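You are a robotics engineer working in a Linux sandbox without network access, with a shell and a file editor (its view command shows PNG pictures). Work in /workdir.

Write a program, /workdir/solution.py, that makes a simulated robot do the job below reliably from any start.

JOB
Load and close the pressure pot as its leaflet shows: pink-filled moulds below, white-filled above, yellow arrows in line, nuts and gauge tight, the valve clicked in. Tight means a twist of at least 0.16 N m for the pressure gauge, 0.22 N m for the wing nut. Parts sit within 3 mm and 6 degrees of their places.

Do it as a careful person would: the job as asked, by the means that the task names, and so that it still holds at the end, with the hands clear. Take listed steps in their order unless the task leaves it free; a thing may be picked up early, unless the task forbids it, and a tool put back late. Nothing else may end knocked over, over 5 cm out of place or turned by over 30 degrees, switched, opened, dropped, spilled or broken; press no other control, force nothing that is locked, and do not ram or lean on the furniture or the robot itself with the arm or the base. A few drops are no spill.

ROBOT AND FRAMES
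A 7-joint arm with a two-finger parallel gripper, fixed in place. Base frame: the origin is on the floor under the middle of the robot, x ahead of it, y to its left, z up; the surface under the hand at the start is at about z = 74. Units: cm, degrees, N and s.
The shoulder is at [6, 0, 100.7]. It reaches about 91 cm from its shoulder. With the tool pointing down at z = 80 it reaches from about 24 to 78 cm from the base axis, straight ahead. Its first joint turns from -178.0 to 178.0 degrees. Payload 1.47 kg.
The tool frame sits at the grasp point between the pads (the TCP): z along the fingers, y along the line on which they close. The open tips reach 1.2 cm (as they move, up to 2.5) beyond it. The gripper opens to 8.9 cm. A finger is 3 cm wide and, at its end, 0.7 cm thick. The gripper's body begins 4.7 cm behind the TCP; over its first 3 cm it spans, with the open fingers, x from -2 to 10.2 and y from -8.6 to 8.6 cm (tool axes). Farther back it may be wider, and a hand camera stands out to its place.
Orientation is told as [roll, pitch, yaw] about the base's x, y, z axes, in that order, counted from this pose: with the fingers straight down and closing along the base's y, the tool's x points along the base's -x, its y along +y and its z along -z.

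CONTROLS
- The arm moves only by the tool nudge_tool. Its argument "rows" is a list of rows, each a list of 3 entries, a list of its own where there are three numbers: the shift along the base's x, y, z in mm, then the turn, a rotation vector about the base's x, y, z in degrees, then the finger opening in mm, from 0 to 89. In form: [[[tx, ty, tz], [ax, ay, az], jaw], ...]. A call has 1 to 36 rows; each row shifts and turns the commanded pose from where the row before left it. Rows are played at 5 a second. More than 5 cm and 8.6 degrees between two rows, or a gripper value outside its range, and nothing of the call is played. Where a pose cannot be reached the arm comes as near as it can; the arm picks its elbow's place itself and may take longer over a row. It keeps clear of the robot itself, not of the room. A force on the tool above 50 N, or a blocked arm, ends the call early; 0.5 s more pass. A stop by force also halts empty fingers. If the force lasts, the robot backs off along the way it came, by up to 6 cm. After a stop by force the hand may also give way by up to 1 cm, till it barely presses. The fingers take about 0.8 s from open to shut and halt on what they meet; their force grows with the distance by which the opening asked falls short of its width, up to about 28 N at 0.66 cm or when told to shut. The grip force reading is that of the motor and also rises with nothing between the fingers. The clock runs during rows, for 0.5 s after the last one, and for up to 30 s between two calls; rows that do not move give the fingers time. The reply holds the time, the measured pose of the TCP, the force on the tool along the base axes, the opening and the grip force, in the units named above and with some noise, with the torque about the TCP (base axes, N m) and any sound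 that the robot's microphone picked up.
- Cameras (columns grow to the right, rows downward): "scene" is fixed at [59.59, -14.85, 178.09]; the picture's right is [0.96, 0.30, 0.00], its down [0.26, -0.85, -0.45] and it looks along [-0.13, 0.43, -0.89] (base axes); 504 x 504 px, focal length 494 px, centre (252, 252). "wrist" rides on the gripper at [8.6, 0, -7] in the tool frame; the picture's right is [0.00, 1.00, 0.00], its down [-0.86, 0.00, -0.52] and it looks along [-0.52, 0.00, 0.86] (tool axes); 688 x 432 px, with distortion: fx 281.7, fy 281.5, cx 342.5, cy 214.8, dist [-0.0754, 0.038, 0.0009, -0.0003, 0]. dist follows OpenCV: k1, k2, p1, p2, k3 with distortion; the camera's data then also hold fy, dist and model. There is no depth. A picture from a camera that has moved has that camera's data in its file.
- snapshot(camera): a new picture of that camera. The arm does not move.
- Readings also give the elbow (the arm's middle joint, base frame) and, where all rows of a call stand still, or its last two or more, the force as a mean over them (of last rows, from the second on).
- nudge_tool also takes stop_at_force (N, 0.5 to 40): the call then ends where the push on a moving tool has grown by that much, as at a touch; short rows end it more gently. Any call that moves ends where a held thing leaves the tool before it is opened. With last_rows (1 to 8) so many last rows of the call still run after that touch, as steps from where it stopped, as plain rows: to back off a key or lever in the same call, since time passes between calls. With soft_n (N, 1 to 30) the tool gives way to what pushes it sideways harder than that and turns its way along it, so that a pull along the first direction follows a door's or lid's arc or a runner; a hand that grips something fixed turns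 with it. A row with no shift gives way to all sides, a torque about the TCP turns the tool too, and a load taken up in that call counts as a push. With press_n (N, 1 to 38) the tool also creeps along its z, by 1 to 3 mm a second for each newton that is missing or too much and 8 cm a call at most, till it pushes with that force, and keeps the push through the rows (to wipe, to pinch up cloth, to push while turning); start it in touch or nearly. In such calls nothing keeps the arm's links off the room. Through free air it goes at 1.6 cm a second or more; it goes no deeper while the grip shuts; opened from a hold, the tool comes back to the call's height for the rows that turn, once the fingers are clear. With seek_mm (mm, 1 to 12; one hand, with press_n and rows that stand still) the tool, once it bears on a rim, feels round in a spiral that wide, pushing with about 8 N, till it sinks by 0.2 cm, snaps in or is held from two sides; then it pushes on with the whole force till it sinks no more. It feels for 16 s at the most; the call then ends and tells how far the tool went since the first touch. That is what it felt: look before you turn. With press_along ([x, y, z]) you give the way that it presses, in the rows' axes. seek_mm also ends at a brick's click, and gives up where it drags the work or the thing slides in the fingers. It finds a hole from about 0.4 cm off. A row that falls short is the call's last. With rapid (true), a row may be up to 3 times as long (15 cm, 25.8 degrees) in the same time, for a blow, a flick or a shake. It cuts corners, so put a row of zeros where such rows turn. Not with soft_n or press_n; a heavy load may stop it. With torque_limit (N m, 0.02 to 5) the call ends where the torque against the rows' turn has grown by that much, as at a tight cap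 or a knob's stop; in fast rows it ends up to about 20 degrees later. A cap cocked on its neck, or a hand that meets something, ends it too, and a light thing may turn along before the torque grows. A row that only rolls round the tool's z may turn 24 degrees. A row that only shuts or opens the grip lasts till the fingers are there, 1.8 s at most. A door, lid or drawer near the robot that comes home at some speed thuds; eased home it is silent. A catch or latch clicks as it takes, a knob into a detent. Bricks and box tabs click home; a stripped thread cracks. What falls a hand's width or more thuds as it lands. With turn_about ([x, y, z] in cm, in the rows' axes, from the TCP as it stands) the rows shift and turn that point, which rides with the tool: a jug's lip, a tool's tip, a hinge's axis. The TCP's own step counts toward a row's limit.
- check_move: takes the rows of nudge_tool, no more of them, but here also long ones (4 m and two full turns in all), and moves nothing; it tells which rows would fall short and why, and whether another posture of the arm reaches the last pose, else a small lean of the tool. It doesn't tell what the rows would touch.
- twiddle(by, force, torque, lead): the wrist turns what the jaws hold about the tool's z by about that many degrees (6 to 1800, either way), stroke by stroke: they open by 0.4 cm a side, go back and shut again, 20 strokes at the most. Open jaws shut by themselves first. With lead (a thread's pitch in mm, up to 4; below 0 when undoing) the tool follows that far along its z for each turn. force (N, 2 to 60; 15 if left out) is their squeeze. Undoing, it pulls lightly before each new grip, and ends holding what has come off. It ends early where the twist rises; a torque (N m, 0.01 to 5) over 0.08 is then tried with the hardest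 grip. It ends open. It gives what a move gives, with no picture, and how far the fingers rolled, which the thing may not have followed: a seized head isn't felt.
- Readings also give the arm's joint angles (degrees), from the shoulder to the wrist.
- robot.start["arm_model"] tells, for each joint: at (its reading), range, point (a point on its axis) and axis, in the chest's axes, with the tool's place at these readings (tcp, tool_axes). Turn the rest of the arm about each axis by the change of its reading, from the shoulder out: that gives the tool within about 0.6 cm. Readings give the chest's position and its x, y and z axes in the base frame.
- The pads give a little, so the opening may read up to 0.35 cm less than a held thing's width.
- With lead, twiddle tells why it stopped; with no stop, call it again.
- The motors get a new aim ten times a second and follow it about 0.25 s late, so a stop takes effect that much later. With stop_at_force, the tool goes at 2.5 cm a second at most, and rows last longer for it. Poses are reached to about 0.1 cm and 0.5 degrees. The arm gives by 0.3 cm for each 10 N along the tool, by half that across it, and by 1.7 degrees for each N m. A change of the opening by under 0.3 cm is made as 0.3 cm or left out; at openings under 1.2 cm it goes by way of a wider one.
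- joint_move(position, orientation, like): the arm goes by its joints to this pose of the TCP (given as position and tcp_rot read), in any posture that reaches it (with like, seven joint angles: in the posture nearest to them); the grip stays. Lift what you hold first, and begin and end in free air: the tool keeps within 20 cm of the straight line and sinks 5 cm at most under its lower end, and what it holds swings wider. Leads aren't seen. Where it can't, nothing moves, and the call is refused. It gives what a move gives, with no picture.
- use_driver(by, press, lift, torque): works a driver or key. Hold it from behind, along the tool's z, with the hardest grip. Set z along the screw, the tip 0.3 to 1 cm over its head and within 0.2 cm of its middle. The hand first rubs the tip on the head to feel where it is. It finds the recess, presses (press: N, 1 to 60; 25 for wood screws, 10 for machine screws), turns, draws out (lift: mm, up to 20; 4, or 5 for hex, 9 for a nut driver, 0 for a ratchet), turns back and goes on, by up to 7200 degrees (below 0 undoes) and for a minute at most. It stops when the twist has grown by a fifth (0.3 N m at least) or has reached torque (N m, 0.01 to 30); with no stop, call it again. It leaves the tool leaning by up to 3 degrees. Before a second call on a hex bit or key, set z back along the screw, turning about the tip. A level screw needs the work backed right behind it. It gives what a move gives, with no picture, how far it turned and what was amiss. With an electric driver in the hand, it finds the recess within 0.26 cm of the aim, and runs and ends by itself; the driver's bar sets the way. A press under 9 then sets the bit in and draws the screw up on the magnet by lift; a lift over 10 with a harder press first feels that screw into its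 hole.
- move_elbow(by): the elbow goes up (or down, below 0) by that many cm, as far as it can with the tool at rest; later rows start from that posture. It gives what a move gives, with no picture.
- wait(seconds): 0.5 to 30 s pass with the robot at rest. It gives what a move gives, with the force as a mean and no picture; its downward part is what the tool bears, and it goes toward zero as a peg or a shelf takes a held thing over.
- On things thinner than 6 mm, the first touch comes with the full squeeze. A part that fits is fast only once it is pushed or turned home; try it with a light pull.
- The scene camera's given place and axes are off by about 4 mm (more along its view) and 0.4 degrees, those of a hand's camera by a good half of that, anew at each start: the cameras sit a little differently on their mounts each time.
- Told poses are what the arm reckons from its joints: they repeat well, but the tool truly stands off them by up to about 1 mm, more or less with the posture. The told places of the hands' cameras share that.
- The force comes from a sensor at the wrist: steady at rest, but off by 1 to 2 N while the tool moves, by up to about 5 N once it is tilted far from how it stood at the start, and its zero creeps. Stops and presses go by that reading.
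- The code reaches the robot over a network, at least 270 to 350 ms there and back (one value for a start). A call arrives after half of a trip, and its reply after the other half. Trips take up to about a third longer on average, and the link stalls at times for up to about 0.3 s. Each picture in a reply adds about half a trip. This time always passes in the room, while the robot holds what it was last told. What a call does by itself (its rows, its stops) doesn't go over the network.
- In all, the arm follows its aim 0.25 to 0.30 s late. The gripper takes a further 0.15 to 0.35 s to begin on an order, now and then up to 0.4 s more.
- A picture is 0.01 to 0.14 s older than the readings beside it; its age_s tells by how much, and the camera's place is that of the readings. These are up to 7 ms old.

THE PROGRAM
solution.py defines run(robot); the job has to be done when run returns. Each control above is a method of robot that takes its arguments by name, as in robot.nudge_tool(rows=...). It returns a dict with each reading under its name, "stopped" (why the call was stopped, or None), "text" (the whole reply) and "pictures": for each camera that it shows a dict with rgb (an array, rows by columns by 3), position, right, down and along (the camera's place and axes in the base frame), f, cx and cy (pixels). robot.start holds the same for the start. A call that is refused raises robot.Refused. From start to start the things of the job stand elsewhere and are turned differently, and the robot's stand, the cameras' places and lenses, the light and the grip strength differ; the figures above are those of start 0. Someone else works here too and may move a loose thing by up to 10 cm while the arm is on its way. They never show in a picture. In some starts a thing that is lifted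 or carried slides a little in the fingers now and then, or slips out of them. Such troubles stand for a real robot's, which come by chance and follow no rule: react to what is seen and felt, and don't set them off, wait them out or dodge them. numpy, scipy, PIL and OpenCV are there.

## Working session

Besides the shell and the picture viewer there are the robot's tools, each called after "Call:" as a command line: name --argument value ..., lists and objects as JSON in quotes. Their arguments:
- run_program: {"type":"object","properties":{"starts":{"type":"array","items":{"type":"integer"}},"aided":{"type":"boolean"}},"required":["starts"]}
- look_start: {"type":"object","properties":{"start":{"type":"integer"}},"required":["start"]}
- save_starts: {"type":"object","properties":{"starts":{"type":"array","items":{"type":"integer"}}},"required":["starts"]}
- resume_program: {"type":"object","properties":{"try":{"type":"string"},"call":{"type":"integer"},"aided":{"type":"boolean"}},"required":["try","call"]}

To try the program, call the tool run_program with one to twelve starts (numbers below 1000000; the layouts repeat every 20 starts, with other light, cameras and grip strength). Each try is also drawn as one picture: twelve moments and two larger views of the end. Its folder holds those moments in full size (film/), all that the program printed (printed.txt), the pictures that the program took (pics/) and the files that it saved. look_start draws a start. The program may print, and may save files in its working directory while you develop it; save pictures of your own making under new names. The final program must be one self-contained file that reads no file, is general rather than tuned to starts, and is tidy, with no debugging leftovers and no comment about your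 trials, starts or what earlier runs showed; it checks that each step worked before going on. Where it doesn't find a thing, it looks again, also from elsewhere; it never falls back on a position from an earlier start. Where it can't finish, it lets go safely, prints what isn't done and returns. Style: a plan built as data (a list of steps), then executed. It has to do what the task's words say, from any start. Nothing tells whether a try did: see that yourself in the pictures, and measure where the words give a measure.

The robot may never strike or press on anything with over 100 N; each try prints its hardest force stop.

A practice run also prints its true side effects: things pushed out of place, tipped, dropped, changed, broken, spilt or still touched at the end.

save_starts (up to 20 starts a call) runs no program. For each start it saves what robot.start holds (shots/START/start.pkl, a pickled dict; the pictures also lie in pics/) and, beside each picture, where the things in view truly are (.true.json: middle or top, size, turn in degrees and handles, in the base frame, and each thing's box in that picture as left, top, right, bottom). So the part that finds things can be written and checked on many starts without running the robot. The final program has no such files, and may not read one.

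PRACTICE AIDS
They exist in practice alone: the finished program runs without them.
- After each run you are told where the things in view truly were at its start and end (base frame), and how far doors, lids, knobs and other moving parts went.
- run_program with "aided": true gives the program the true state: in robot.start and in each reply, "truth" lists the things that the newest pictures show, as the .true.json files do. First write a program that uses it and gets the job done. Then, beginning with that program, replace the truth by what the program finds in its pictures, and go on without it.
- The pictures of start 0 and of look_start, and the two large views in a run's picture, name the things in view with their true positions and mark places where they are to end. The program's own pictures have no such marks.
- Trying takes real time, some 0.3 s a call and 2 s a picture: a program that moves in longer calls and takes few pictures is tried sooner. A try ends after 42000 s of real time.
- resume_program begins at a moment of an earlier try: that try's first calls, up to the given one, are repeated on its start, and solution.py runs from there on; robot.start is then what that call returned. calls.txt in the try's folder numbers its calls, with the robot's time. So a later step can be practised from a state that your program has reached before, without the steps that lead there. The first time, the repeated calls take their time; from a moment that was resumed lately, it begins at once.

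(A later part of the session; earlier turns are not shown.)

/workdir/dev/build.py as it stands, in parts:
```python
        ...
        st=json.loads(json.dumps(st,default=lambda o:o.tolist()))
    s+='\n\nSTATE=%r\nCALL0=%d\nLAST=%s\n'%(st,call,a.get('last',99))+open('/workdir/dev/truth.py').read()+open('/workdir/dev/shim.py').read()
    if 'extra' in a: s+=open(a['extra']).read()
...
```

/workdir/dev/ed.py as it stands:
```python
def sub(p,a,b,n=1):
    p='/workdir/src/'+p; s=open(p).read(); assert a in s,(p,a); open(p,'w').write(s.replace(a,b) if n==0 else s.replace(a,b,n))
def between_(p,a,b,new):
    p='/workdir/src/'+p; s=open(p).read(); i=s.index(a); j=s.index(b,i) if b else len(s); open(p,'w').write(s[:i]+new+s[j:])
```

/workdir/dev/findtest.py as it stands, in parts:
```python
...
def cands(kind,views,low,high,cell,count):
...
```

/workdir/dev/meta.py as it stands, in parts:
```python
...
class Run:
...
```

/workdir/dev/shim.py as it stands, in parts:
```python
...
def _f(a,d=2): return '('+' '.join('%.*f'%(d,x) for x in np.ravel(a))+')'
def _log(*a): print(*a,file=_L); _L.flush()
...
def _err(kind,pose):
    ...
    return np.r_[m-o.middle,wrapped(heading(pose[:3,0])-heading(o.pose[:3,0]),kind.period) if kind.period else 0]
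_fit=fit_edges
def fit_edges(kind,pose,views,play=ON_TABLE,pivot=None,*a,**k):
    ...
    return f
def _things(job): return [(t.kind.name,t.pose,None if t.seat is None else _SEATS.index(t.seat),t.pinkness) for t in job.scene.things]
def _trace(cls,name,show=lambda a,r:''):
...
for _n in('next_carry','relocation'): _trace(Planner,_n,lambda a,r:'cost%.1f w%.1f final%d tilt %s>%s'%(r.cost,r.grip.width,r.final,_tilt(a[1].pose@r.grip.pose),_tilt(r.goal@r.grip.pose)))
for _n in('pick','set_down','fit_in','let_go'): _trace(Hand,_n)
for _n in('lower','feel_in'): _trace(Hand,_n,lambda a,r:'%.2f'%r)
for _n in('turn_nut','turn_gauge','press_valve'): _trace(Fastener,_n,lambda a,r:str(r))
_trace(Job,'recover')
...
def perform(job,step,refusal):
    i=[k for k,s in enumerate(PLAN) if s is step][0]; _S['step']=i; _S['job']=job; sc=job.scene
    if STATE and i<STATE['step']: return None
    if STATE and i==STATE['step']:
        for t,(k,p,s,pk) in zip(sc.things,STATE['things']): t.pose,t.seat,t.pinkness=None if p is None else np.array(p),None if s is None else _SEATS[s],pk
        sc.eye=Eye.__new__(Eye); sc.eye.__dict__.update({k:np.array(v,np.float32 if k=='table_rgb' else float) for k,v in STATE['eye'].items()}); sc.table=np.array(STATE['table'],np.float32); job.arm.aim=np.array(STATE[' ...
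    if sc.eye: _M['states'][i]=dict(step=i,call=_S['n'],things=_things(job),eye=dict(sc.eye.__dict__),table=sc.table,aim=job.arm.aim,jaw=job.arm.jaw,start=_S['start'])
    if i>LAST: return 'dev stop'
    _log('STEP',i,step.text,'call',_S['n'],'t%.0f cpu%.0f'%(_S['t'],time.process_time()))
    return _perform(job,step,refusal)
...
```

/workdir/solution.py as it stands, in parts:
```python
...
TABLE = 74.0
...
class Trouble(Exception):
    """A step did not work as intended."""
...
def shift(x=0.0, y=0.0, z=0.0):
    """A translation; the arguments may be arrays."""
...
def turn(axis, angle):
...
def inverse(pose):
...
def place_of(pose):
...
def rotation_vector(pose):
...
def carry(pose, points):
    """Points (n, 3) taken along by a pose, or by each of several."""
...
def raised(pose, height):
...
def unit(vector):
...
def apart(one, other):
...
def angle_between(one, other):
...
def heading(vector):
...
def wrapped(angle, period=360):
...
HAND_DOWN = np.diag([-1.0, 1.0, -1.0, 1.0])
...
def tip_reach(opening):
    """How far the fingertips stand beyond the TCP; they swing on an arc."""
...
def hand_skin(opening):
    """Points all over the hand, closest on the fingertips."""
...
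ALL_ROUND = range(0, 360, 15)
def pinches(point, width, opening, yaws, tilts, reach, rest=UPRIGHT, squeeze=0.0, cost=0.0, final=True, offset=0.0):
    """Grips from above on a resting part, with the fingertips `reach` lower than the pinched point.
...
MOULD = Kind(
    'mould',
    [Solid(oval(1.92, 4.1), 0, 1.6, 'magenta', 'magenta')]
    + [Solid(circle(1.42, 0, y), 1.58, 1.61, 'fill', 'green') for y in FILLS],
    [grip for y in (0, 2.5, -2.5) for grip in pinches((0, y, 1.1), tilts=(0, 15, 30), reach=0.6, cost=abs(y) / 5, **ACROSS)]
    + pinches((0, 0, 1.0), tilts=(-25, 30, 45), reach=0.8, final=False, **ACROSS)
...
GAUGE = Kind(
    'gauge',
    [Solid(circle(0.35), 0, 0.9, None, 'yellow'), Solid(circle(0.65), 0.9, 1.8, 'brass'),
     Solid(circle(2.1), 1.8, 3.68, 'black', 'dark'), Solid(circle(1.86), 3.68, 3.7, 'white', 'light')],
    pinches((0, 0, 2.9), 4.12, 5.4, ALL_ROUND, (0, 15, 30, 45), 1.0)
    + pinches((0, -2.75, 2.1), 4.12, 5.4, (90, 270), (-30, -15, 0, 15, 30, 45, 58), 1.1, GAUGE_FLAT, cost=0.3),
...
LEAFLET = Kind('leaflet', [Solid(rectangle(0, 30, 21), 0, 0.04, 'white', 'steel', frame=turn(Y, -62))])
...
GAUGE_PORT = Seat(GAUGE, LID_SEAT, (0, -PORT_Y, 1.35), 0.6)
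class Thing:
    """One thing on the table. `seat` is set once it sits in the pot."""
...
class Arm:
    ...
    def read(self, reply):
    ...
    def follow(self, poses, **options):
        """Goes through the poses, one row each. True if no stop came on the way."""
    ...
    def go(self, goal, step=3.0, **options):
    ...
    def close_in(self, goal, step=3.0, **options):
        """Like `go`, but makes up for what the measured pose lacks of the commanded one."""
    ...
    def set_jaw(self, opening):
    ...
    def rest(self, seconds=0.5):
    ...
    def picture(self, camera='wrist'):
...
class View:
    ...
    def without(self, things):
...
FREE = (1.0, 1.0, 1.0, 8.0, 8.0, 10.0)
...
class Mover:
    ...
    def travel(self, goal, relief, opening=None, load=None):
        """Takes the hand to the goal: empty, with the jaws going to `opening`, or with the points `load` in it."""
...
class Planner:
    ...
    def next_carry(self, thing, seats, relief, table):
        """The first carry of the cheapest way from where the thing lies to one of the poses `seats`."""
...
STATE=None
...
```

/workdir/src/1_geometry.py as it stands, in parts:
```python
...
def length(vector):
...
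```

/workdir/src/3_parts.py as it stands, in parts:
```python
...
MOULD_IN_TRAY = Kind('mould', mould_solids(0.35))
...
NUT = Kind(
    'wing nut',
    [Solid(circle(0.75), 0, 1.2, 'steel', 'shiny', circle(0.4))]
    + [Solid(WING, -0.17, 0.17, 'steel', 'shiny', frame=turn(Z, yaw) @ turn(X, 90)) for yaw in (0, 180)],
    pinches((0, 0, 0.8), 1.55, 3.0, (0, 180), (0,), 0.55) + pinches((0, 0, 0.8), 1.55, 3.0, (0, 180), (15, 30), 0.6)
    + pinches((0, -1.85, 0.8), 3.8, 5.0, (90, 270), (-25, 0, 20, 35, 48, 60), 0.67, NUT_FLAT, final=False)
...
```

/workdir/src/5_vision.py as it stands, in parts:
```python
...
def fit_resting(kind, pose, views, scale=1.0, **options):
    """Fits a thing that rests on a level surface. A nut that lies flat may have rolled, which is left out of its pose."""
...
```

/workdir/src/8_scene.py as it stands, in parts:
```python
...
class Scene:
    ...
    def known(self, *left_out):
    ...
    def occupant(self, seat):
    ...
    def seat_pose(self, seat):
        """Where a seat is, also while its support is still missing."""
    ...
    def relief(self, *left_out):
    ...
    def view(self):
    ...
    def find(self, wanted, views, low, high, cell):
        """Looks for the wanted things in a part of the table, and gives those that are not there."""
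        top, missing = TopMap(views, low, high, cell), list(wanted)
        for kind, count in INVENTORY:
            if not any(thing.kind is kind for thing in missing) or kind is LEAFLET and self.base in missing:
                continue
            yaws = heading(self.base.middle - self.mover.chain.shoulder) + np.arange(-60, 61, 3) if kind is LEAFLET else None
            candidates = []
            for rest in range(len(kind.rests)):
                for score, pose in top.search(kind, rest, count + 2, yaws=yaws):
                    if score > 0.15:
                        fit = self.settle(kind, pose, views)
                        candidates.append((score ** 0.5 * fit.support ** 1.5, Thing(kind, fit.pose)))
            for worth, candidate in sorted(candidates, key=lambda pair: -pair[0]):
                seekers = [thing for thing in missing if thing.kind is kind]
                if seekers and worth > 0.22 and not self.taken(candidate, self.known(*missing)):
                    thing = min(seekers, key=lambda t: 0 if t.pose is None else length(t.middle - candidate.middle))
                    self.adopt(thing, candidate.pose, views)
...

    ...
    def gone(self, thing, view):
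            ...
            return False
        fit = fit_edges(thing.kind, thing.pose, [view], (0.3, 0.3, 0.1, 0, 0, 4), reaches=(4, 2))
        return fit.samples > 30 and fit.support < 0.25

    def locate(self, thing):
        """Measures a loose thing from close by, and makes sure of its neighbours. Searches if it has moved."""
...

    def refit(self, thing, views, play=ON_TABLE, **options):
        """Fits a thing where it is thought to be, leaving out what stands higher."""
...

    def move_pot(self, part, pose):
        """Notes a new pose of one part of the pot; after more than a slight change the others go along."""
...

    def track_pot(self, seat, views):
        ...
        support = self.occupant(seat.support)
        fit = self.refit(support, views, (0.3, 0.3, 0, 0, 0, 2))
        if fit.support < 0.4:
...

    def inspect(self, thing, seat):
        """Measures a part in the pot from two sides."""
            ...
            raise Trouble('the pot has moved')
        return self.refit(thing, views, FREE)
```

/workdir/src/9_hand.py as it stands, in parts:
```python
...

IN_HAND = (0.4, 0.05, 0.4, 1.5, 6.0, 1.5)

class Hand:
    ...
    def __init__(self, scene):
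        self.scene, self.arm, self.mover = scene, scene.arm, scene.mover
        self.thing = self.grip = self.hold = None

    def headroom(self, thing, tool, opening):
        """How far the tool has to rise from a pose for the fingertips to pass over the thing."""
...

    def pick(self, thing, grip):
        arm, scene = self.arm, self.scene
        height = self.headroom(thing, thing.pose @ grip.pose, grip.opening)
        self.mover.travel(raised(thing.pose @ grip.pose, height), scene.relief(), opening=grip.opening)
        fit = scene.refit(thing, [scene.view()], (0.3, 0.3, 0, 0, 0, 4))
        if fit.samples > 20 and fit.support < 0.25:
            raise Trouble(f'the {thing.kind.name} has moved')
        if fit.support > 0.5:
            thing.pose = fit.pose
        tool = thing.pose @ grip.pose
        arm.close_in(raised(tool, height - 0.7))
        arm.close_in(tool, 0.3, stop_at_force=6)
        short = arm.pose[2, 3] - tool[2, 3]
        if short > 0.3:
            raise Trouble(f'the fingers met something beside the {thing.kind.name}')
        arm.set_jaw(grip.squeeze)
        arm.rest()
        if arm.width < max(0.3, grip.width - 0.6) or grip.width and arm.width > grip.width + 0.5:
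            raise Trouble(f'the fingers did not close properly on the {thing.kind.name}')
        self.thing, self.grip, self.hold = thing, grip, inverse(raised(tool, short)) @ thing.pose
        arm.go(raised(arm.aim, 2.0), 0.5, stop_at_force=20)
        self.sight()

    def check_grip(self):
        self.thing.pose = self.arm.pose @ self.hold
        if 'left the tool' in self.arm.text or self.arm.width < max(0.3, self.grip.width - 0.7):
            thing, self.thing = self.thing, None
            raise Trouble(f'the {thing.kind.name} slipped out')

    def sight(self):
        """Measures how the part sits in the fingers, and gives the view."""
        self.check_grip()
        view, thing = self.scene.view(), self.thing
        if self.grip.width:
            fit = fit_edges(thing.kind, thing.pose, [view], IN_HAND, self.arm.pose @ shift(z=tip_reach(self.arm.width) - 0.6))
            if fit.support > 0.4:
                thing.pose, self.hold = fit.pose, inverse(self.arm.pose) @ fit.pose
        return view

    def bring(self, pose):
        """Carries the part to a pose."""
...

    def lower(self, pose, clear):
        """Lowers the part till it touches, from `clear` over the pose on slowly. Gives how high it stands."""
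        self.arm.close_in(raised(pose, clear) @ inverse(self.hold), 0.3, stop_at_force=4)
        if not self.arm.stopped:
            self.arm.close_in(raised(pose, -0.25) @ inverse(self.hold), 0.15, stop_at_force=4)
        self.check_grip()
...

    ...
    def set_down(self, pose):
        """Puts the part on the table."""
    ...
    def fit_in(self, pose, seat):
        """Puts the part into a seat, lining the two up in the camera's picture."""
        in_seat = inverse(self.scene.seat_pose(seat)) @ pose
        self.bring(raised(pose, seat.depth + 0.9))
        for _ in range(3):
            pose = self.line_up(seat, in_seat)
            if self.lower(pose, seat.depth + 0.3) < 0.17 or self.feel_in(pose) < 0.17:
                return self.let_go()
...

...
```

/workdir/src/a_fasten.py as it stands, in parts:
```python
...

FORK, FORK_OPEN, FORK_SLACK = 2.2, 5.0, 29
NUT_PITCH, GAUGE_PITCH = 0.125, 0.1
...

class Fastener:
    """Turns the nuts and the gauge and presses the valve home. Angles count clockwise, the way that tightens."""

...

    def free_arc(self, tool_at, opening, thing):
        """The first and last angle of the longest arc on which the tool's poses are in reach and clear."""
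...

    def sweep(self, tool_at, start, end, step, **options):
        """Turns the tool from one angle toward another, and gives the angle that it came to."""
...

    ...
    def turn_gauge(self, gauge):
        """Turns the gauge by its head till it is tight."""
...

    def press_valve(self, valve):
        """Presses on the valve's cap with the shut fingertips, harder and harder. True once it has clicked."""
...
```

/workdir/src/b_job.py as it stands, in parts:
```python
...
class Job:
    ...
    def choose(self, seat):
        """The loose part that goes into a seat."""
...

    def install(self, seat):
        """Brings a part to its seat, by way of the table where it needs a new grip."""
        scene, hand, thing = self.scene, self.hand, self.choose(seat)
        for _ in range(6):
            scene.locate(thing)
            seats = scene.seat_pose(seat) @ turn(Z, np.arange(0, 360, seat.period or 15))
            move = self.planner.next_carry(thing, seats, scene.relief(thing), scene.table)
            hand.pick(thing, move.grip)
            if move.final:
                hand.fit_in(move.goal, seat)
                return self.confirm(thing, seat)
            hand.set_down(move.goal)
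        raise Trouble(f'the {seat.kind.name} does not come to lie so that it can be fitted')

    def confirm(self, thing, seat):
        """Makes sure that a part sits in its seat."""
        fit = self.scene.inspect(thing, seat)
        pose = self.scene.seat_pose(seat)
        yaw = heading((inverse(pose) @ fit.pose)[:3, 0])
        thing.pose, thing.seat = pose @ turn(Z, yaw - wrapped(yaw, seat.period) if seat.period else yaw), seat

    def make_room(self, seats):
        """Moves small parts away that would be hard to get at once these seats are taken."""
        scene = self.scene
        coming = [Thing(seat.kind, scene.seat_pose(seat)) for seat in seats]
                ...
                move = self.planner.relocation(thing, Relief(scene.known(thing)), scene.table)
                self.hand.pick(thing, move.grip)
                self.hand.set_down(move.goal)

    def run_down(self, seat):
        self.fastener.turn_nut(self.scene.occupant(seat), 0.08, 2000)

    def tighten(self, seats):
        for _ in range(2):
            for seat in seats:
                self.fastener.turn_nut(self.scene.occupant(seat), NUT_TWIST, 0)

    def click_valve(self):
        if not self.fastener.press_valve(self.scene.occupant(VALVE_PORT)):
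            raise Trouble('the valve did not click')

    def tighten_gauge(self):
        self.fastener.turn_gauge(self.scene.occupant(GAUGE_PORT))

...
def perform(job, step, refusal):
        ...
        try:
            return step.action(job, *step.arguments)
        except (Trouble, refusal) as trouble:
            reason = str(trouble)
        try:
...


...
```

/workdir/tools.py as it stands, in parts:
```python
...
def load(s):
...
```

View /workdir/view/a.png

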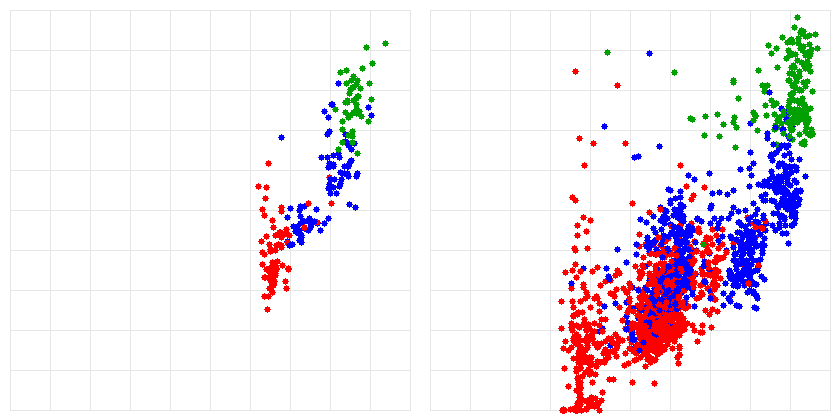

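```bash
cd /workdir; (cat dev/findtest.py; cat <<'E'
import collections
res=pickle.load(open('/tmp/res.pkl','rb'))
R=res['close']; n=collections.Counter(); i=0; groups=[]; cur=[]
for x in R:
    if cur and (x[4]<cur[-1][4]): groups.append(cur); cur=[]
    cur.append(x)
groups.append(cur); gaps=[]
for g in groups:
    for x in g:
        if x[1]=='T':
            w=max([y[2]*y[3] for y in g if y[1]=='W' and length(y[5]-x[5])<1.5]+[0]); gaps.append(x[2]*x[3]-w)
print(len(groups),np.percentile(gaps,[0,2,5,10,50]).round(2))
B=Run('016_start7')
for n_ in sorted(B.M['pics']):
    if 360<n_<390:
        v=B.view(n_); c=np.array([25.8,53,75]); print(n_,[(r,round(a,2),round(b,2)) for a,b,p,r in cands(NUT,[v],c-4,c+4,.2,1)])
for n_ in sorted(B.M['pics']):
    if 248<n_<258:
        v=B.view(n_); c=np.array([25.8,54,75]); print('upright',n_,[(r,round(a,2),round(b,2)) for a,b,p,r in cands(NUT,[v],c-4,c+4,.2,1)])
A=Run('016_start0')
for n_,c in ((266,(62.2,17)),(271,(62.2,17)),(282,(60.9,17.4)),(287,(60.9,17.4))):
    if n_ in A.M['pics']: v=A.view(n_); c=np.r_[c,75]; print('rolled',n_,[(r,round(a,2),round(b,2)) for a,b,p,r in cands(NUT,[v],c-4,c+4,.2,1)])
E
) | dev/v
```

```text
96 [0.   0.06 0.08 0.1  0.23]
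364 [(0, 0.79, 0.38), (1, 0.82, 0.58), (2, 0.82, 0.67)]
368 [(0, 0.55, 0.27), (1, 0.49, 0.26), (2, 0.52, 0.23)]
374 [(0, 0.79, 0.37), (1, 0.84, 0.5), (2, 0.83, 0.67)]
378 [(0, 0.56, 0.3), (1, 0.49, 0.26), (2, 0.54, 0.49)]
384 [(0, 0.8, 0.36), (1, 0.85, 0.46), (2, 0.84, 0.69)]
388 [(0, 0.56, 0.27), (1, 0.49, 0.3), (2, 0.52, 0.45)]
upright 252 [(0, 0.87, 0.93), (1, 0.63, 0.29), (2, 0.65, 0.3)]
upright 256 [(0, 0.85, 0.74), (1, 0.59, 0.36), (2, 0.59, 0.26)]
rolled 266 [(0, 0.76, 0.48), (1, 0.92, 0.91), (2, 0.88, 0.7)]
rolled 271 [(0, 0.76, 0.4), (1, 0.9, 0.73), (2, 0.88, 0.63)]
rolled 282 [(0, 0.73, 0.43), (1, 0.84, 0.84), (2, 0.8, 0.66)]
rolled 287 [(0, 0.75, 0.34), (1, 0.86, 0.73), (2, 0.85, 0.6)]
```

```bash
cd /workdir; python3 - <<'E'
exec(open('/workdir/dev/ed.py').read())
sub('8_scene.py','''candidates.append((score ** 0.5 * fit.support ** 1.5, Thing(kind, fit.pose)))''','''candidates.append((score * fit.support * min(fit.samples / 60, 1), Thing(kind, fit.pose)))''')
sub('8_scene.py',"worth > 0.22 and","worth > (0.44 if kind is NUT else 0.22) and")
sub('8_scene.py',"        fit = fit_edges(thing.kind, thing.pose, [view], (0.3, 0.3, 0.1, 0, 0, 4), reaches=(4, 2))\n        return fit.samples > 30 and fit.support < 0.25","        fit = fit_resting(thing.kind, thing.pose, [view], 0.5, reaches=(6, 3, 2))\n        return fit.samples > 30 and fit.support < 0.25")
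between_('8_scene.py',"    def refit(","    def move_pot",'''    def uncovered(self, thing, views):
        """The views without what stands higher than a thing."""
        higher = [other for other in self.known(thing) if other.kind is not LEAFLET and other.pose[2, 3] > thing.pose[2, 3] + 0.3]
        return [view.without(higher) for view in views]

''')
sub('8_scene.py',"        fit = self.refit(support, views, (0.3, 0.3, 0, 0, 0, 2))","        fit = fit_resting(support.kind, support.pose, self.uncovered(support, views), 0.25)")
sub('8_scene.py',"        return self.refit(thing, views, FREE)","        return fit_edges(MOULD_IN_TRAY if thing.kind is MOULD else thing.kind, thing.pose, self.uncovered(thing, views), FREE)")
between_('9_hand.py',"    def pick(","    def check_grip",'''    def pick(self, thing, grip):
        """Takes the thing and lifts it a little. False if it is no longer there when the hand arrives."""
        arm, scene = self.arm, self.scene
        height = self.headroom(thing, thing.pose @ grip.pose, grip.opening)
        self.mover.travel(raised(thing.pose @ grip.pose, height), scene.relief(), opening=grip.opening)
        fit = fit_resting(thing.kind, thing.pose, scene.uncovered(thing, [scene.view()]), 0.3)
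        if fit.support > 0.55:
            thing.pose = fit.pose
        elif fit.samples > 20 and fit.support < 0.35 and apart(self.doubted, thing.pose) > 0.5:
            self.doubted = thing.pose
            return False
        tool = thing.pose @ grip.pose
        self.reach_down(tool, height, grip)
        arm.set_jaw(grip.squeeze)
        arm.rest()
        if arm.width < max(0.3, grip.width - 0.6) or grip.width and arm.width > grip.width + 0.5:
            raise Trouble(f'the fingers did not close properly on the {thing.kind.name}')
        self.thing, self.grip = thing, grip
        self.hold = inverse(raised(tool, arm.pose[2, 3] - tool[2, 3])) @ thing.pose
        arm.go(raised(arm.aim, 2.0), 0.5, stop_at_force=20)
        self.check_grip()
        return True

    def reach_down(self, tool, height, grip):
        """Lowers the open fingers to a grip. For one just over the table they feel for the table first."""
        arm = self.arm
        opened, closed = (carry(tool, hand_skin(opening))[:, 2].min() - TABLE for opening in (grip.opening, grip.width or 2.0))
        feel = closed < 0.2 and grip.width != VALVE_WIDTH
        arm.close_in(raised(tool, height - 0.7))
        arm.close_in(raised(tool, -opened - 0.25 if feel else 0), 0.15 if feel else 0.3, stop_at_force=3 if feel else 6)
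        if arm.pose[2, 3] - tool[2, 3] > 0.3:
            raise Trouble('the fingers met something on their way down')
        if feel:
            arm.go(raised(arm.aim, opened - closed + 0.03))

'''.replace(" and grip.width != VALVE_WIDTH",""))
sub('9_hand.py',"        self.thing = self.grip = self.hold = None\n","        self.thing = self.grip = self.hold = None\n        self.doubted = np.eye(4)\n")
sub('9_hand.py','''        if self.grip.width:
            fit = fit_edges(thing.kind, thing.pose, [view], IN_HAND, self.arm.pose @ shift(z=tip_reach(self.arm.width) - 0.6))
            if fit.support > 0.4:
                thing.pose, self.hold = fit.pose, inverse(self.arm.pose) @ fit.pose
''','''        fit = fit_edges(thing.kind, thing.pose, [view], IN_HAND, self.arm.pose @ shift(z=tip_reach(self.arm.width) - 0.6))
        if fit.support > 0.45:
            thing.pose, self.hold = fit.pose, inverse(self.arm.pose) @ fit.pose
''')
sub('9_hand.py',"IN_HAND = (0.4, 0.05, 0.4, 1.5, 6.0, 1.5)","IN_HAND = (0.1, 0.03, 0.1, 1.0, 4.0, 1.0)")
sub('9_hand.py','''    def lower(self, pose, clear):
        """Lowers the part till it touches, from `clear` over the pose on slowly. Gives how high it stands."""''','''    def lower(self, pose, clear, beyond):
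        """Lowers the part till it touches, between `clear` over the pose and `beyond` under it. Gives how high it stands."""''')
sub('9_hand.py',"raised(pose, -0.25) @","raised(pose, -beyond) @")
sub('9_hand.py',"        self.sight()\n        self.lower(pose, 0.7)","        self.lower(pose, 0.7, 0.8)")
sub('9_hand.py',"self.lower(pose, seat.depth + 0.3) <","self.lower(pose, seat.depth + 0.3, 0.45) <")
sub('9_hand.py',"        self.bring(raised(pose, seat.depth + 0.9))\n","        self.sight()\n        self.bring(raised(pose, seat.depth + 0.9))\n")

between_('a_fasten.py',"FORK, FORK_OPEN","class Fastener",'''Wrench = namedtuple('Wrench', 'tool_at first last opening squeeze width slack')
"""A way to turn a part: the tool's pose by angle, the free arc, the jaws' openings, and the angle that the part lags."""

Thread = namedtuple('Thread', 'pitch free most twist')
"""A thread's pitch, the degrees that it surely turns freely and at the most, and the twist to which it is tightened."""

THREADS = {NUT: Thread(0.125, 1900, 3600, 0.33), GAUGE: Thread(0.1, 800, 2200, 0.25)}
VALVE_PRESSES = pinches((0, 0, 3.85), 0.0, 0.0, ALL_ROUND, (0, 15, 30), 0.0)


''')
sub('a_fasten.py',"scene.arm, scene.mover\n","scene.arm, scene.mover\n        self.turned = {}\n")
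between_('a_fasten.py',"    def sweep(","    def press_valve",'''    def fork(self, nut):
        """The fingers as a loose fork round a nut's wings, leaning as little as the reach allows."""
        centre = place_of(raised(self.scene.seat_pose(nut.seat), 0.6))
        across = unit(np.cross(centre - self.mover.chain.shoulder, Z))
        for lean in (0, 4, 8, 12, 16, 20):
            def tool_at(angles):
                return shift(*centre) @ turn(across, lean) @ turn(-Z, angles) @ HAND_DOWN @ shift(z=0.8 - tip_reach(2.2))
            wrench = Wrench(tool_at, *self.free_arc(tool_at, 5.0, nut), 5.0, 2.2, 2.2, 29)
            if wrench.last - wrench.first >= 220:
                return wrench._replace(last=(wrench.first + wrench.last + 210) / 2)
        raise Trouble('a wing nut is out of reach')

    def clamp(self, gauge):
        """The fingers as a clamp round the gauge's head, tilted as little as the reach allows."""
        seat = self.scene.seat_pose(gauge.seat)
        axis = shift(*place_of(seat)) @ shift(z=-min(self.turned.get(gauge, 0) / 3600, 0.3))
        for tilt in (0, 10, 20, 30):
            grip = pinches((0, 0, 2.9), 4.12, 5.2, (0,), (tilt,), 0.9)[0]
            def tool_at(angles):
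                return axis @ turn(-Z, angles) @ grip.pose
            wrench = Wrench(tool_at, *self.free_arc(tool_at, grip.opening, gauge), grip.opening, 0.0, grip.width, 0)
            if wrench.last - wrench.first >= 140 - 3 * tilt:
                return wrench
        raise Trouble('the gauge is out of reach')

    def twist(self, point):
        """The torque that the tool meets about the vertical through a point."""
        return (self.arm.torque + np.cross((place_of(self.arm.pose) - point) / 100, self.arm.force))[2]

    def sweep(self, tool_at, start, end, step, **options):
        """Turns the tool from one angle toward another, and gives the angle that it came to."""
        rolls_only = angle_between(tool_at(0.0)[:3, 2], tool_at(90.0)[:3, 2]) < 0.01
        count = int(abs(end - start) / min(step, 21 if rolls_only else 7)) + 1
        if self.arm.follow(tool_at(np.linspace(start, end, count + 1)[1:]), **options):
            return end
        if 'torque' not in self.arm.stopped:
            raise Trouble(self.arm.stopped)
        angles = np.linspace(start, end, 600)
        return angles[length(rotation_vector(tool_at(angles) @ inverse(self.arm.pose))).argmin()]

    def stroke(self, tool_at, angle, end, step, twist, gauge_twist):
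        """Turns on to the end angle, creeping once there is resistance. Gives the angle, and whether the twist was met."""
        creeps = 0
        while angle < end:
            met = gauge_twist()
            if met >= twist:
                return angle, True
            if creeps > 0 or met > 0.1:
                angle, creeps = self.sweep(tool_at, angle, angle + max((twist - met) / 0.08, 1), 3), creeps - 1
            else:
                angle, creeps = self.sweep(tool_at, angle, end, step, torque_limit=0.12), 4
        return angle, gauge_twist() >= twist

    def screw(self, thing, until):
        """Turns a nut or the gauge, stroke by stroke, till it has gone `until` degrees in all. True once it is tight."""
        arm, thread, axis = self.arm, THREADS[thing.kind], place_of(thing.pose)
        wrench = self.fork(thing) if thing.kind is NUT else self.clamp(thing)

        def first_angle():
            latest = wrench.last - wrench.slack - 15
            return latest - (latest + heading(thing.pose[:3, 0])) % 180 if thing.kind is NUT else wrench.first

        angle, tight = first_angle(), False
        self.mover.travel(raised(wrench.tool_at(angle), 3.2), self.scene.relief(), opening=wrench.opening)
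        arm.close_in(raised(wrench.tool_at(angle), 2.5))
        if not arm.close_in(wrench.tool_at(angle), 0.4, stop_at_force=8):
            raise Trouble(f'the fingers met something beside the {thing.kind.name}')
        offset = place_of(arm.aim - wrench.tool_at(angle))
        while True:
            before, start, idle = self.turned.get(thing, 0), angle, self.twist(axis)
            sinking = thread.pitch / 360 * (thing.kind is GAUGE and before < 1100)

            def tool_at(angles):
                return shift(*offset) @ shift(z=-sinking * (angles - start)) @ wrench.tool_at(angles)

            arm.set_jaw(wrench.squeeze)
            if abs(arm.width - wrench.width) > 0.5:
                raise Trouble(f'the fingers did not close properly on the {thing.kind.name}')
            goal = min(until, thread.free) if before < thread.free - 5 else until
            end = min(wrench.last, start + wrench.slack + goal - before)
            angle, tight = self.stroke(tool_at, start, end, 21 if goal <= thread.free else 3, thread.twist,
                                       lambda: self.twist(axis) - idle)
            went = max(angle - wrench.slack - start, 0)
            self.turned[thing] = before + went
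            thing.pose = thing.pose @ turn(-Z, went) @ shift(z=-thread.pitch * went / 360)
            arm.set_jaw(wrench.opening)
            if tight or before + went > until - 5:
                arm.go(raised(arm.aim, 3.0), 1.0)
                return tight
            offset = offset - Z * sinking * went
            angle = self.sweep(lambda angles: shift(*offset) @ wrench.tool_at(angles), angle, first_angle(), 21)

''')
between_('b_job.py',"    def install(","    def make_room",'''    def install(self, seat):
        """Brings a part to its seat, by way of the table where it needs a new grip."""
        scene, hand, thing = self.scene, self.hand, self.choose(seat)
        for _ in range(8):
            scene.locate(thing)
            seats = scene.seat_pose(seat) @ turn(Z, np.arange(0, 360, seat.period or 15))
            move = self.planner.next_carry(thing, seats, scene.relief(thing), scene.table)
            if not hand.pick(thing, move.grip):
                continue
            if move.final:
                hand.fit_in(move.goal, seat)
                return self.confirm(thing, seat)
            hand.set_down(move.goal)
        raise Trouble(f'the {seat.kind.name} does not come to lie so that it can be fitted')

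    def confirm(self, thing, seat):
        """Makes sure that a part sits in its seat."""
        fit = self.scene.inspect(thing, seat)
        pose = self.scene.seat_pose(seat)
        yaw = heading((inverse(pose) @ fit.pose)[:3, 0])
        thing.pose, thing.seat = pose @ turn(Z, yaw - wrapped(yaw, seat.period) if seat.period else yaw), seat
        return (Thing(thing.kind, fit.pose).middle - thing.middle).round(2), rotation_vector(fit.pose @ inverse(thing.pose)).round(1)

''')
sub('b_job.py',"return self.confirm(thing, seat)","self.confirm(thing, seat)\n                return")
sub('b_job.py',"""                self.hand.pick(thing, move.grip)
                self.hand.set_down(move.goal)""","""                if self.hand.pick(thing, move.grip):
                    self.hand.set_down(move.goal)""")
between_('b_job.py',"    def run_down(","    def click_valve",'''    def run_down(self, seat):
        self.fastener.screw(self.scene.occupant(seat), THREADS[NUT].free)

    def tighten(self, seats):
        """Turns the nuts crosswise, half a turn at a time, till all are tight in one round."""
        nuts, fastener = [self.scene.occupant(seat) for seat in seats], self.fastener
        while not all([fastener.screw(nut, fastener.turned[nut] + 180) for nut in nuts]):
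            if max(fastener.turned[nut] for nut in nuts) > THREADS[NUT].most:
                raise Trouble('a wing nut turns without getting tight')

''')
sub('b_job.py',"        self.fastener.turn_gauge(self.scene.occupant(GAUGE_PORT))","        if not self.fastener.screw(self.scene.occupant(GAUGE_PORT), THREADS[GAUGE].most):\n            raise Trouble('the gauge turns without getting tight')")
sub('b_job.py',"            return step.action(job, *step.arguments)\n","            step.action(job, *step.arguments)\n            return None\n")
s=open('/workdir/dev/shim.py').read()
s=s.replace("for _n in('turn_nut','turn_gauge','press_valve'): _trace(Fastener,_n,lambda a,r:str(r))","for _n in('screw','press_valve'): _trace(Fastener,_n,lambda a,r:'%s %.0f'%(r,a[0].turned.get(a[1],0)))\n_trace(Job,'confirm',lambda a,r:_f(r[0])+_f(r[1],1) if r else '')")
a=s.index("_fit=fit_edges"); b=s.index("def _things")
s=s[:a]+'''def _hook(fn):
  def w(kind,pose,views,*a,**k):
    f=fn(kind,pose,views,*a,**k); who=sys._getframe(1).f_code.co_name
    if who not in('<listcomp>','<genexpr>','settle','fit_resting'):
        e=_err(kind,f.pose); d=f.pose@inverse(pose); job=_S['job']
        _M['fits'].append(dict(who=who,kind=kind.name,pose=pose,pics=[v.picture['n'] for v in views],args=a,fit=tuple(f),err=e,mount=views[0].eye.mount,things=_things(job),step=_S.get('step')))
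        if who!='gone' or f.support<.3: _log('  fit#%d'%(len(_M['fits'])-1),who,kind.name,[v.picture['n'] for v in views],'s%.2f n%d'%(f.support,f.samples),'d'+_f(Thing(kind,f.pose).middle-Thing(kind,pose).middle),_f(rotation_vector(d),1),'' if e is None else 'err'+_f(e))
    return f
  return w
fit_edges=_hook(fit_edges); fit_resting=_hook(fit_resting)
'''+s[b:]
s=s.replace("job.arm.jaw=STATE['jaw']","job.arm.jaw=STATE['jaw']; job.fastener.turned={sc.things[int(k)]:v for k,v in STATE['turned'].items()}").replace("jaw=job.arm.jaw,","jaw=job.arm.jaw,turned={sc.things.index(t):v for t,v in job.fastener.turned.items()},")
s=s.replace("for _n in('pick','set_down','fit_in','let_go'): _trace(Hand,_n)","for _n in('set_down','fit_in','let_go'): _trace(Hand,_n)\n_trace(Hand,'pick',lambda a,r:'' if r else '!! MOVED')")
open('/workdir/dev/shim.py','w').write(s)
E
dev/build.py; python3 -c "import os; os.chdir('/tmp'); exec(open('/workdir/solution.py').read())"
```

```text
(no output)
```

Call:
run_program --starts '[0,7,9,13]' --aided true

```text
start 0: the program ran to its end; ended at 796 s after 403 calls; force stops 0; side effects: none; picture: runs/017_start0/film.png
truly, at the start (base frame, cm): pressure pot base middle [47.8, 49.3, 79.4], turned 135.0 degrees; pot shelf middle [17.4, 48.1, 76.9], turned -46.0 degrees; pink-filled mould middle [23.3, 36.2, 74.8], turned -40.0 degrees; pink-filled mould middle [40.7, 33.2, 74.8], turned 52.0 degrees; white-filled mould middle [34.1, 26.1, 74.8], turned -42.0 degrees; white-filled mould middle [34.3, 39.7, 74.8], turned -16.0 degrees; pot barrel middle [33.2, 63.6, 77.7], turned 42.0 degrees; pot seal middle [16.2, 77.1, 74.5], turned 152.0 degrees; pot lid middle [50.1, 17.0, 75.4], turned -136.0 degrees;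 pressure gauge middle [62.6, 42.8, 75.8], turned -6.0 degrees; air valve middle [75.5, 40.7, 75.1], turned -19.0 degrees; wing nut middle [63.9, -2.7, 74.8], turned 30.0 degrees; wing nut middle [72.8, 27.5, 74.8], turned 137.0 degrees; wing nut middle [60.5, 3.6, 74.8], turned 104.0 degrees; wing nut middle [77.7, 22.8, 74.8], turned 2.0 degrees; drilled block middle [61.2, 32.9, 74.9], turned -45.0 degrees
truly, at the end (base frame, cm): pressure pot base middle [46.9, 49.1, 79.4], turned 140.0 degrees; pot shelf middle [46.6, 48.6, 78.7], turned 140.0 degrees; pink-filled mould middle [44.5, 46.1, 76.6], turned 140.0 degrees; pot barrel middle [46.5, 48.6, 78.9], turned 107.0 degrees; pot seal middle [46.6, 48.6, 82.5], turned 109.0 degrees; pot lid middle [46.5, 48.7, 84.5], turned 140.0 degrees; pressure gauge middle [62.6, 42.8, 75.8], turned -6.0 degrees; air valve middle [75.5, 40.7, 75.1], turned -19.0 degrees; wing nut middle [63.9, -2.7, 74.8], turned 30.0 degrees; wing nut middle [44.2, 55.8, 84.8], turned -145.0 degrees; wing nut middle [60.5, 3.6, 74.8], turned 104.0 degrees; wing nut middle [77.7, 22.8, 74.8], turned 2.0 degrees
Stopped: could not find the wing nut. Not done: put a wing nut on its ['11:the wing nut does not go into its place', '11:the place is out of reach', '11:could not find the wing nut', '11:could not find the wing nut']

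start 7: the program ran to its end; ended at 795 s after 399 calls; force stops 0; side effects: none; picture: runs/017_start7/film.png
truly, at the start (base frame, cm): pressure pot base middle [59.7, 41.8, 79.4], turned 40.0 degrees; pot shelf middle [27.3, 44.1, 76.9], turned 53.0 degrees; pink-filled mould middle [32.3, 29.4, 74.8], turned 172.0 degrees; pink-filled mould middle [49.8, 30.2, 74.8], turned 128.0 degrees; white-filled mould middle [43.1, 20.5, 74.8], turned 32.0 degrees; white-filled mould middle [37.9, 35.9, 74.8], turned -42.0 degrees; pot barrel middle [42.5, 57.8, 77.7], turned -124.0 degrees; pot seal middle [18.7, 66.3, 74.5], turned -45.0 degrees; pot lid middle [60.1, 14.4, 75.4], turned 42.0 degrees; pressure gauge middle [87.4, 15.2, 75.8], turned -104.0 degrees; air valve middle [62.4, -2.8, 75.1], turned -168.0 degrees; wing nut middle [75.3, -5.7, 74.8], turned 15.0 degrees; wing nut middle [80.9, 26.8, 74.8], turned -66.0 degrees; wing nut middle [73.5, 7.4, 74.8], turned 46.0 degrees; wing nut middle [69.3, 1.2, 74.8], turned -92.0 degrees
truly, at the end (base frame, cm): pressure pot base middle [52.1, 44.6, 79.4], turned 66.0 degrees; pot shelf middle [51.4, 44.8, 78.7], turned -114.0 degrees; pot barrel middle [51.5, 44.9, 78.9], turned -121.0 degrees; pot seal middle [51.4, 44.9, 82.5], turned -56.0 degrees; pot lid middle [51.5, 44.9, 84.5], turned 66.0 degrees; pressure gauge middle [87.4, 15.2, 75.8], turned -104.0 degrees; air valve middle [62.4, -2.8, 75.1], turned -168.0 degrees; wing nut middle [75.3, -5.7, 74.8], turned 15.0 degrees; wing nut middle [60.0, 49.6, 85.5], turned 33.0 degrees; wing nut middle [73.5, 7.4, 74.8], turned 46.0 degrees; wing nut middle [69.3, 1.2, 74.8], turned -92.0 degrees; pressure pot leaflet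 middle [79.8, 54.1, 87.3], turned -42.0 degrees; drilled block middle [68.3, 25.8, 74.9], turned -45.0 degrees
Stopped: the wing nut does not go into its place. Not done: put a wing ['2:stopped in row 7: the held thing left the tool; the commande', '2:the mould slipped out', '8:stopped in row 4: the held thing left the tool; the commande', '8:the barrel slipped out', '11:the wing nut does not go into its place', '11:the wing nut does not go into its place', '11:the wing nut does not go into its place', '11:the held thing left the tool; the commanded pose is now the ']

start 9: the program ran to its end; ended at 1880 s after 885 calls; force stops 0; side effects: none; picture: runs/017_start9/film.png
truly, at the start (base frame, cm): pressure pot base middle [46.3, 39.2, 79.4], turned -45.0 degrees; pot shelf middle [21.1, 44.1, 76.9], turned -45.0 degrees; pink-filled mould middle [27.8, 28.2, 74.8], turned 145.0 degrees; pink-filled mould middle [40.7, 25.2, 74.8], turned -49.0 degrees; white-filled mould middle [33.2, 19.8, 74.8], turned 47.0 degrees; white-filled mould middle [33.6, 32.4, 74.8], turned -42.0 degrees; pot barrel middle [34.7, 55.2, 77.7], turned 50.0 degrees; pot seal middle [5.8, 65.4, 74.5], turned -26.0 degrees; pot lid middle [50.5, 11.1, 75.4], turned -45.0 degrees; pressure gauge middle [66.0, 32.0, 75.8], turned 135.0 degrees; air valve middle [49.9, 52.3, 75.1], turned 171.0 degrees; wing nut middle [68.7, 16.3, 74.8], turned -24.0 degrees; wing nut middle [78.5, 12.9, 74.8], turned -77.0 degrees; wing nut middle [62.7, -3.7, 74.8], turned 61.0 degrees; wing nut middle [84.7, 30.3, 74.8], turned -8.0 degrees
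truly, at the end (base frame, cm): pressure pot base middle [46.3, 39.2, 79.4], turned -45.0 degrees; pot shelf middle [46.7, 39.6, 78.7], turned -45.0 degrees; pink-filled mould middle [44.4, 37.3, 76.6], turned 135.0 degrees; pot barrel middle [46.8, 39.7, 79.0], turned -9.0 degrees; pot seal middle [46.7, 39.7, 82.6], turned -160.0 degrees; pot lid middle [46.7, 39.6, 84.6], turned -45.0 degrees; pressure gauge middle [66.0, 32.0, 75.8], turned 135.0 degrees; air valve middle [17.9, 52.1, 75.1], turned 71.0 degrees; wing nut middle [48.1, 30.0, 84.8], turned -102.0 degrees; wing nut middle [56.3, 38.2, 84.8], turned -178.0 degrees; wing nut middle [37.1, 41.0, 84.8], turned 33.0 degrees; drilled block middle [61.2, 25.8, 74.9], turned -45.0 degrees; pressure pot leaflet middle [68.8, 53.3, 87.3], turned -44.0 degrees
Stopped: the fingers did not close properly on the wing nut. Not done: ['13:the fingers did not close properly on the wing nut', '13:the fingers did not close properly on the wing nut', '17:the wing nut slipped out', '19:stopped in row 2: the held thing left the tool; the commande', '19:the fingers did not close properly on the wing nut', '19:the fingers did not close properly on the wing nut']

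start 13: the program ran to its end; ended at 935 s after 449 calls; force stops 0; side effects: none; picture: runs/017_start13/film.png
truly, at the start (base frame, cm): pressure pot base middle [52.3, 46.8, 79.4], turned -49.0 degrees; pot shelf middle [20.9, 44.9, 76.9], turned -44.0 degrees; pink-filled mould middle [29.4, 31.2, 74.8], turned -46.0 degrees; pink-filled mould middle [74.8, 35.0, 74.8], turned -65.0 degrees; white-filled mould middle [42.8, 31.2, 74.8], turned 39.0 degrees; white-filled mould middle [36.6, 37.6, 74.8], turned -32.0 degrees; pot barrel middle [36.3, 59.2, 77.7], turned 46.0 degrees; pot seal middle [21.8, 72.4, 74.5], turned 132.0 degrees; pot lid middle [53.6, 15.1, 75.4], turned -45.0 degrees; pressure gauge middle [57.5, 26.8, 76.1], turned 130.0 degrees; air valve middle [73.5, 25.1, 75.1], turned -107.0 degrees; wing nut middle [66.3, -2.2, 74.8], turned -25.0 degrees; wing nut middle [64.1, 38.0, 74.8], turned -150.0 degrees; wing nut middle [77.0, 17.0, 74.8], turned -174.0 degrees; wing nut middle [69.0, 16.4, 74.8], turned 148.0 degrees
truly, at the end (base frame, cm): pressure pot base middle [52.3, 46.8, 79.4], turned -49.0 degrees; pot shelf middle [52.7, 47.2, 78.7], turned 131.0 degrees; pink-filled mould middle [50.3, 45.0, 76.6], turned 131.0 degrees; pot barrel middle [52.8, 47.2, 78.9], turned 115.0 degrees; pot seal middle [52.7, 47.2, 82.5], turned 96.0 degrees; pot lid middle [52.8, 47.2, 84.5], turned -49.0 degrees; pressure gauge middle [57.5, 26.8, 76.1], turned 130.0 degrees; air valve middle [73.5, 25.1, 75.1], turned -107.0 degrees; wing nut middle [66.3, -2.2, 74.8], turned -25.0 degrees; wing nut middle [53.5, 37.5, 84.9], turned 17.0 degrees; wing nut middle [77.0, 17.0, 74.8], turned -174.0 degrees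; wing nut middle [52.0, 56.8, 85.5], turned -123.0 degrees; pressure pot leaflet middle [75.0, 58.1, 87.3], turned -50.0 degrees; drilled block middle [62.7, 28.9, 74.9], turned -52.0 degrees
Stopped: the place is out of reach. Not done: run the wing nut down; p ['14:the place is out of reach', '14:the place is out of reach', '14:the place is out of reach']
```

```bash
cd /workdir; cat > dev/moves.py <<'E'
import pickle,glob,sys,numpy as np
d=sorted(glob.glob('/workdir/runs/'+sys.argv[1]+'*'))[0]; M=pickle.load(open(d+'/meta.pkl','rb')); last=None
for n,p in M['pics'].items():
    for t in p['truth']:
        if t['name']=='pressure pot base':
            c=np.r_[t['centre'][:2],t['yaw']/10]
            if last is None or np.abs(c-last).max()>.15: print('pic',n,'(prev',pn if last is not None else 0,')',t['centre'],t['yaw']); last=c
            pn=n
E
python3 dev/moves.py 017_start0; python3 dev/moves.py 017_start7; grep STEP runs/017_start7/log.txt | awk '{print $2":"$(NF-2)}' | tr '\n' ' '; echo; dev/lg 017_start0 11 11 | sed -n '/final1/,/recover/p' | cut -c1-120; dev/lg 017_start7 2 2 c | grep -B8 -A3 "TROUBLE" | head -16 | cut -c1-150;  dev/lg 017_start7 8 8 c | grep -B5 -A1 "TROUBLE" | head -8 | cut -c1-150
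```

```text
pic 2 (prev 0 ) [47.8, 49.3, 79.4] 135.0
pic 318 (prev 309 ) [46.9, 49.1, 79.4] 140.0
pic 2 (prev 0 ) [59.7, 41.8, 79.4] 40.0
0:0 1:12 2:24 3:68 4:94 5:118 6:144 7:170 8:170 9:211 10:237 11:262 
 = next_carry cost4.2 w1.6 final1 tilt 0>0
  fit#71 pick nut [280] s0.76 n171 d(.03 0 0) (0 0 .3) err(.03 -.08 0 .53)
 > fit_in nut
  fit#72 sight nut [286] s0.65 n174 d(.02 -.03 .03) (.1 -.1 -.4) err(.12 -.17 -.03 -.30)
  fit#73 sight nut [290] s0.79 n124 d(.02 -.05 .09) (1.7 -3.2 .4) err(-.06 -.12 .11 -.38)
  fit#74 track_pot lid [290] s0.84 n258 d(.08 .06 0) (0 0 .1) err(.10 -.10 -.09 .42)
 = lower .22
 > feel_in
 = feel_in .19
  fit#75 sight nut [295] s0.77 n120 d(-.05 -.03 .04) (.5 -1.3 -.3) err(-.14 -.17 .18 .14)
  fit#76 track_pot lid [295] s0.86 n219 d(.02 0 0) (0 0 0) err(.12 -.10 -.09 .40)
  fit#77 sight nut [297] s0.77 n120 d(-.03 -.02 .05) (.3 -.7 -.1) err(-.16 -.19 .23 -.02)
  fit#78 track_pot lid [297] s0.82 n219 d(.02 -.02 0) (0 0 0) err(.13 -.13 -.09 .37)
  fit#79 sight nut [299] s0.76 n120 d(-.06 0 0) (-.1 -.3 0) err(-.22 -.19 .24 -.04)
  fit#80 track_pot lid [299] s0.85 n218 d(-.05 .03 0) (0 0 0) err(.08 -.10 -.09 .37)
 = lower .54
 > feel_in
 = feel_in .29
  fit#81 sight nut [305] s0.66 n172 d(.03 0 .12) (0 1.3 3.4) err(-.24 -.18 .19 -.71)
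  fit#82 track_pot lid [305] s0.84 n230 d(.02 -.01 0) (0 0 0) err(.10 -.10 -.09 .39)
  fit#83 sight nut [307] s0.73 n172 d(-.04 -.02 .03) (-.6 .4 1.2) err(-.26 -.19 .22 .46)
  fit#84 track_pot lid [307] s0.84 n230 d(0 0 0) (0 0 0) err(.10 -.11 -.09 .39)
  fit#85 sight nut [309] s0.74 n171 d(-.04 0 0) (-.8 0 .6) err(-.25 -.18 .26 .46)
  fit#86 track_pot lid [309] s0.83 n231 d(0 .01 0) (0 0 0) err(.10 -.09 -.09 .38)
 = lower .66
 > feel_in
 = feel_in .29
!! TROUBLE the nut does not go into its place
 > recover
   c33 78s nudge 1r (.2 -.5 -6.7) 0° j47  > (48.26 32.10 78.22) F(.1 .1 .2) Tz-.01 w4.71  
   c34 80s nudge 5r (-.5 .2 -13.2) 0° j47 {sf6} > (48.18 32.11 76.94) F(-.3 -.2 .1) Tz-.01 w4.71  
   c35 82s nudge 1r (0 0 0) 0° j34  > (48.19 32.15 76.95) F(0 .1 -.1) Tz0.01 w3.84  
   c36 83s wait {'seconds': .5} > (48.19 32.15 76.95) F(0 -.1 .2) Tz-.01 w3.84  
   c37 85s nudge 5r (0 0 20.0) 0° j34 {sf20} > (48.13 32.13 78.92) F(0 -.1 -.6) Tz-.01 w3.84  
 > fit_in mould
  fit#7 sight mould [38] s0.67 n155 d(.01 -.02 -.08) (.1 .1 .3) err(-.03 .03 -.03 -.10)
   c39 88s nudge 7r (0 0 111.3) 0° j34  > (48.13 32.07 90.04) F(-.2 -.1 0) Tz-.01 w3.41 stopped in row 7: the held thing left the tool; the commanded 
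!! TROUBLE stopped in row 7: the held thing left the tool; the commanded pose is now the measured one
 > recover
!! TROUBLE the mould slipped out
   c40 90s nudge 1r (0 0 0) 0° j89  > (48.12 32.08 90.05) F(-.1 -.2 0) Tz-.01 w8.87  
   c41 93s joint  > (46.60 28.02 97.20) F(-.7 .1 .1) Tz-.04 w8.87  
   c43 96s joint  > (47.99 29.83 84.78) F(-.4 -.2 0) Tz-.02 w8.87  
   c179 336s wait {'seconds': .5} > (38.81 51.45 82.03) F(.2 -.9 .1) Tz-.03 w0.71  
   c180 338s nudge 5r (0 0 20.0) 0° j0 {sf20} > (38.87 51.44 84.00) F(-.1 -.3 -2.6) Tz-.02 w0.71  
 > fit_in barrel
  fit#50 sight barrel [181] s0.80 n209 d(-.24 .10 -.05) (-.2 .1 1.4) err(-.06 .01 -.06 0)
   c182 341s nudge 7r (0 0 119.6) 0° j0  > (38.87 51.45 90.35) F(-.2 -.3 -.1) Tz-.03 w0.00 stopped in row 4: the held thing left the tool; the command
!! TROUBLE stopped in row 4: the held thing left the tool; the commanded pose is now the measured one
 > recover
!! TROUBLE the barrel slipped out
```

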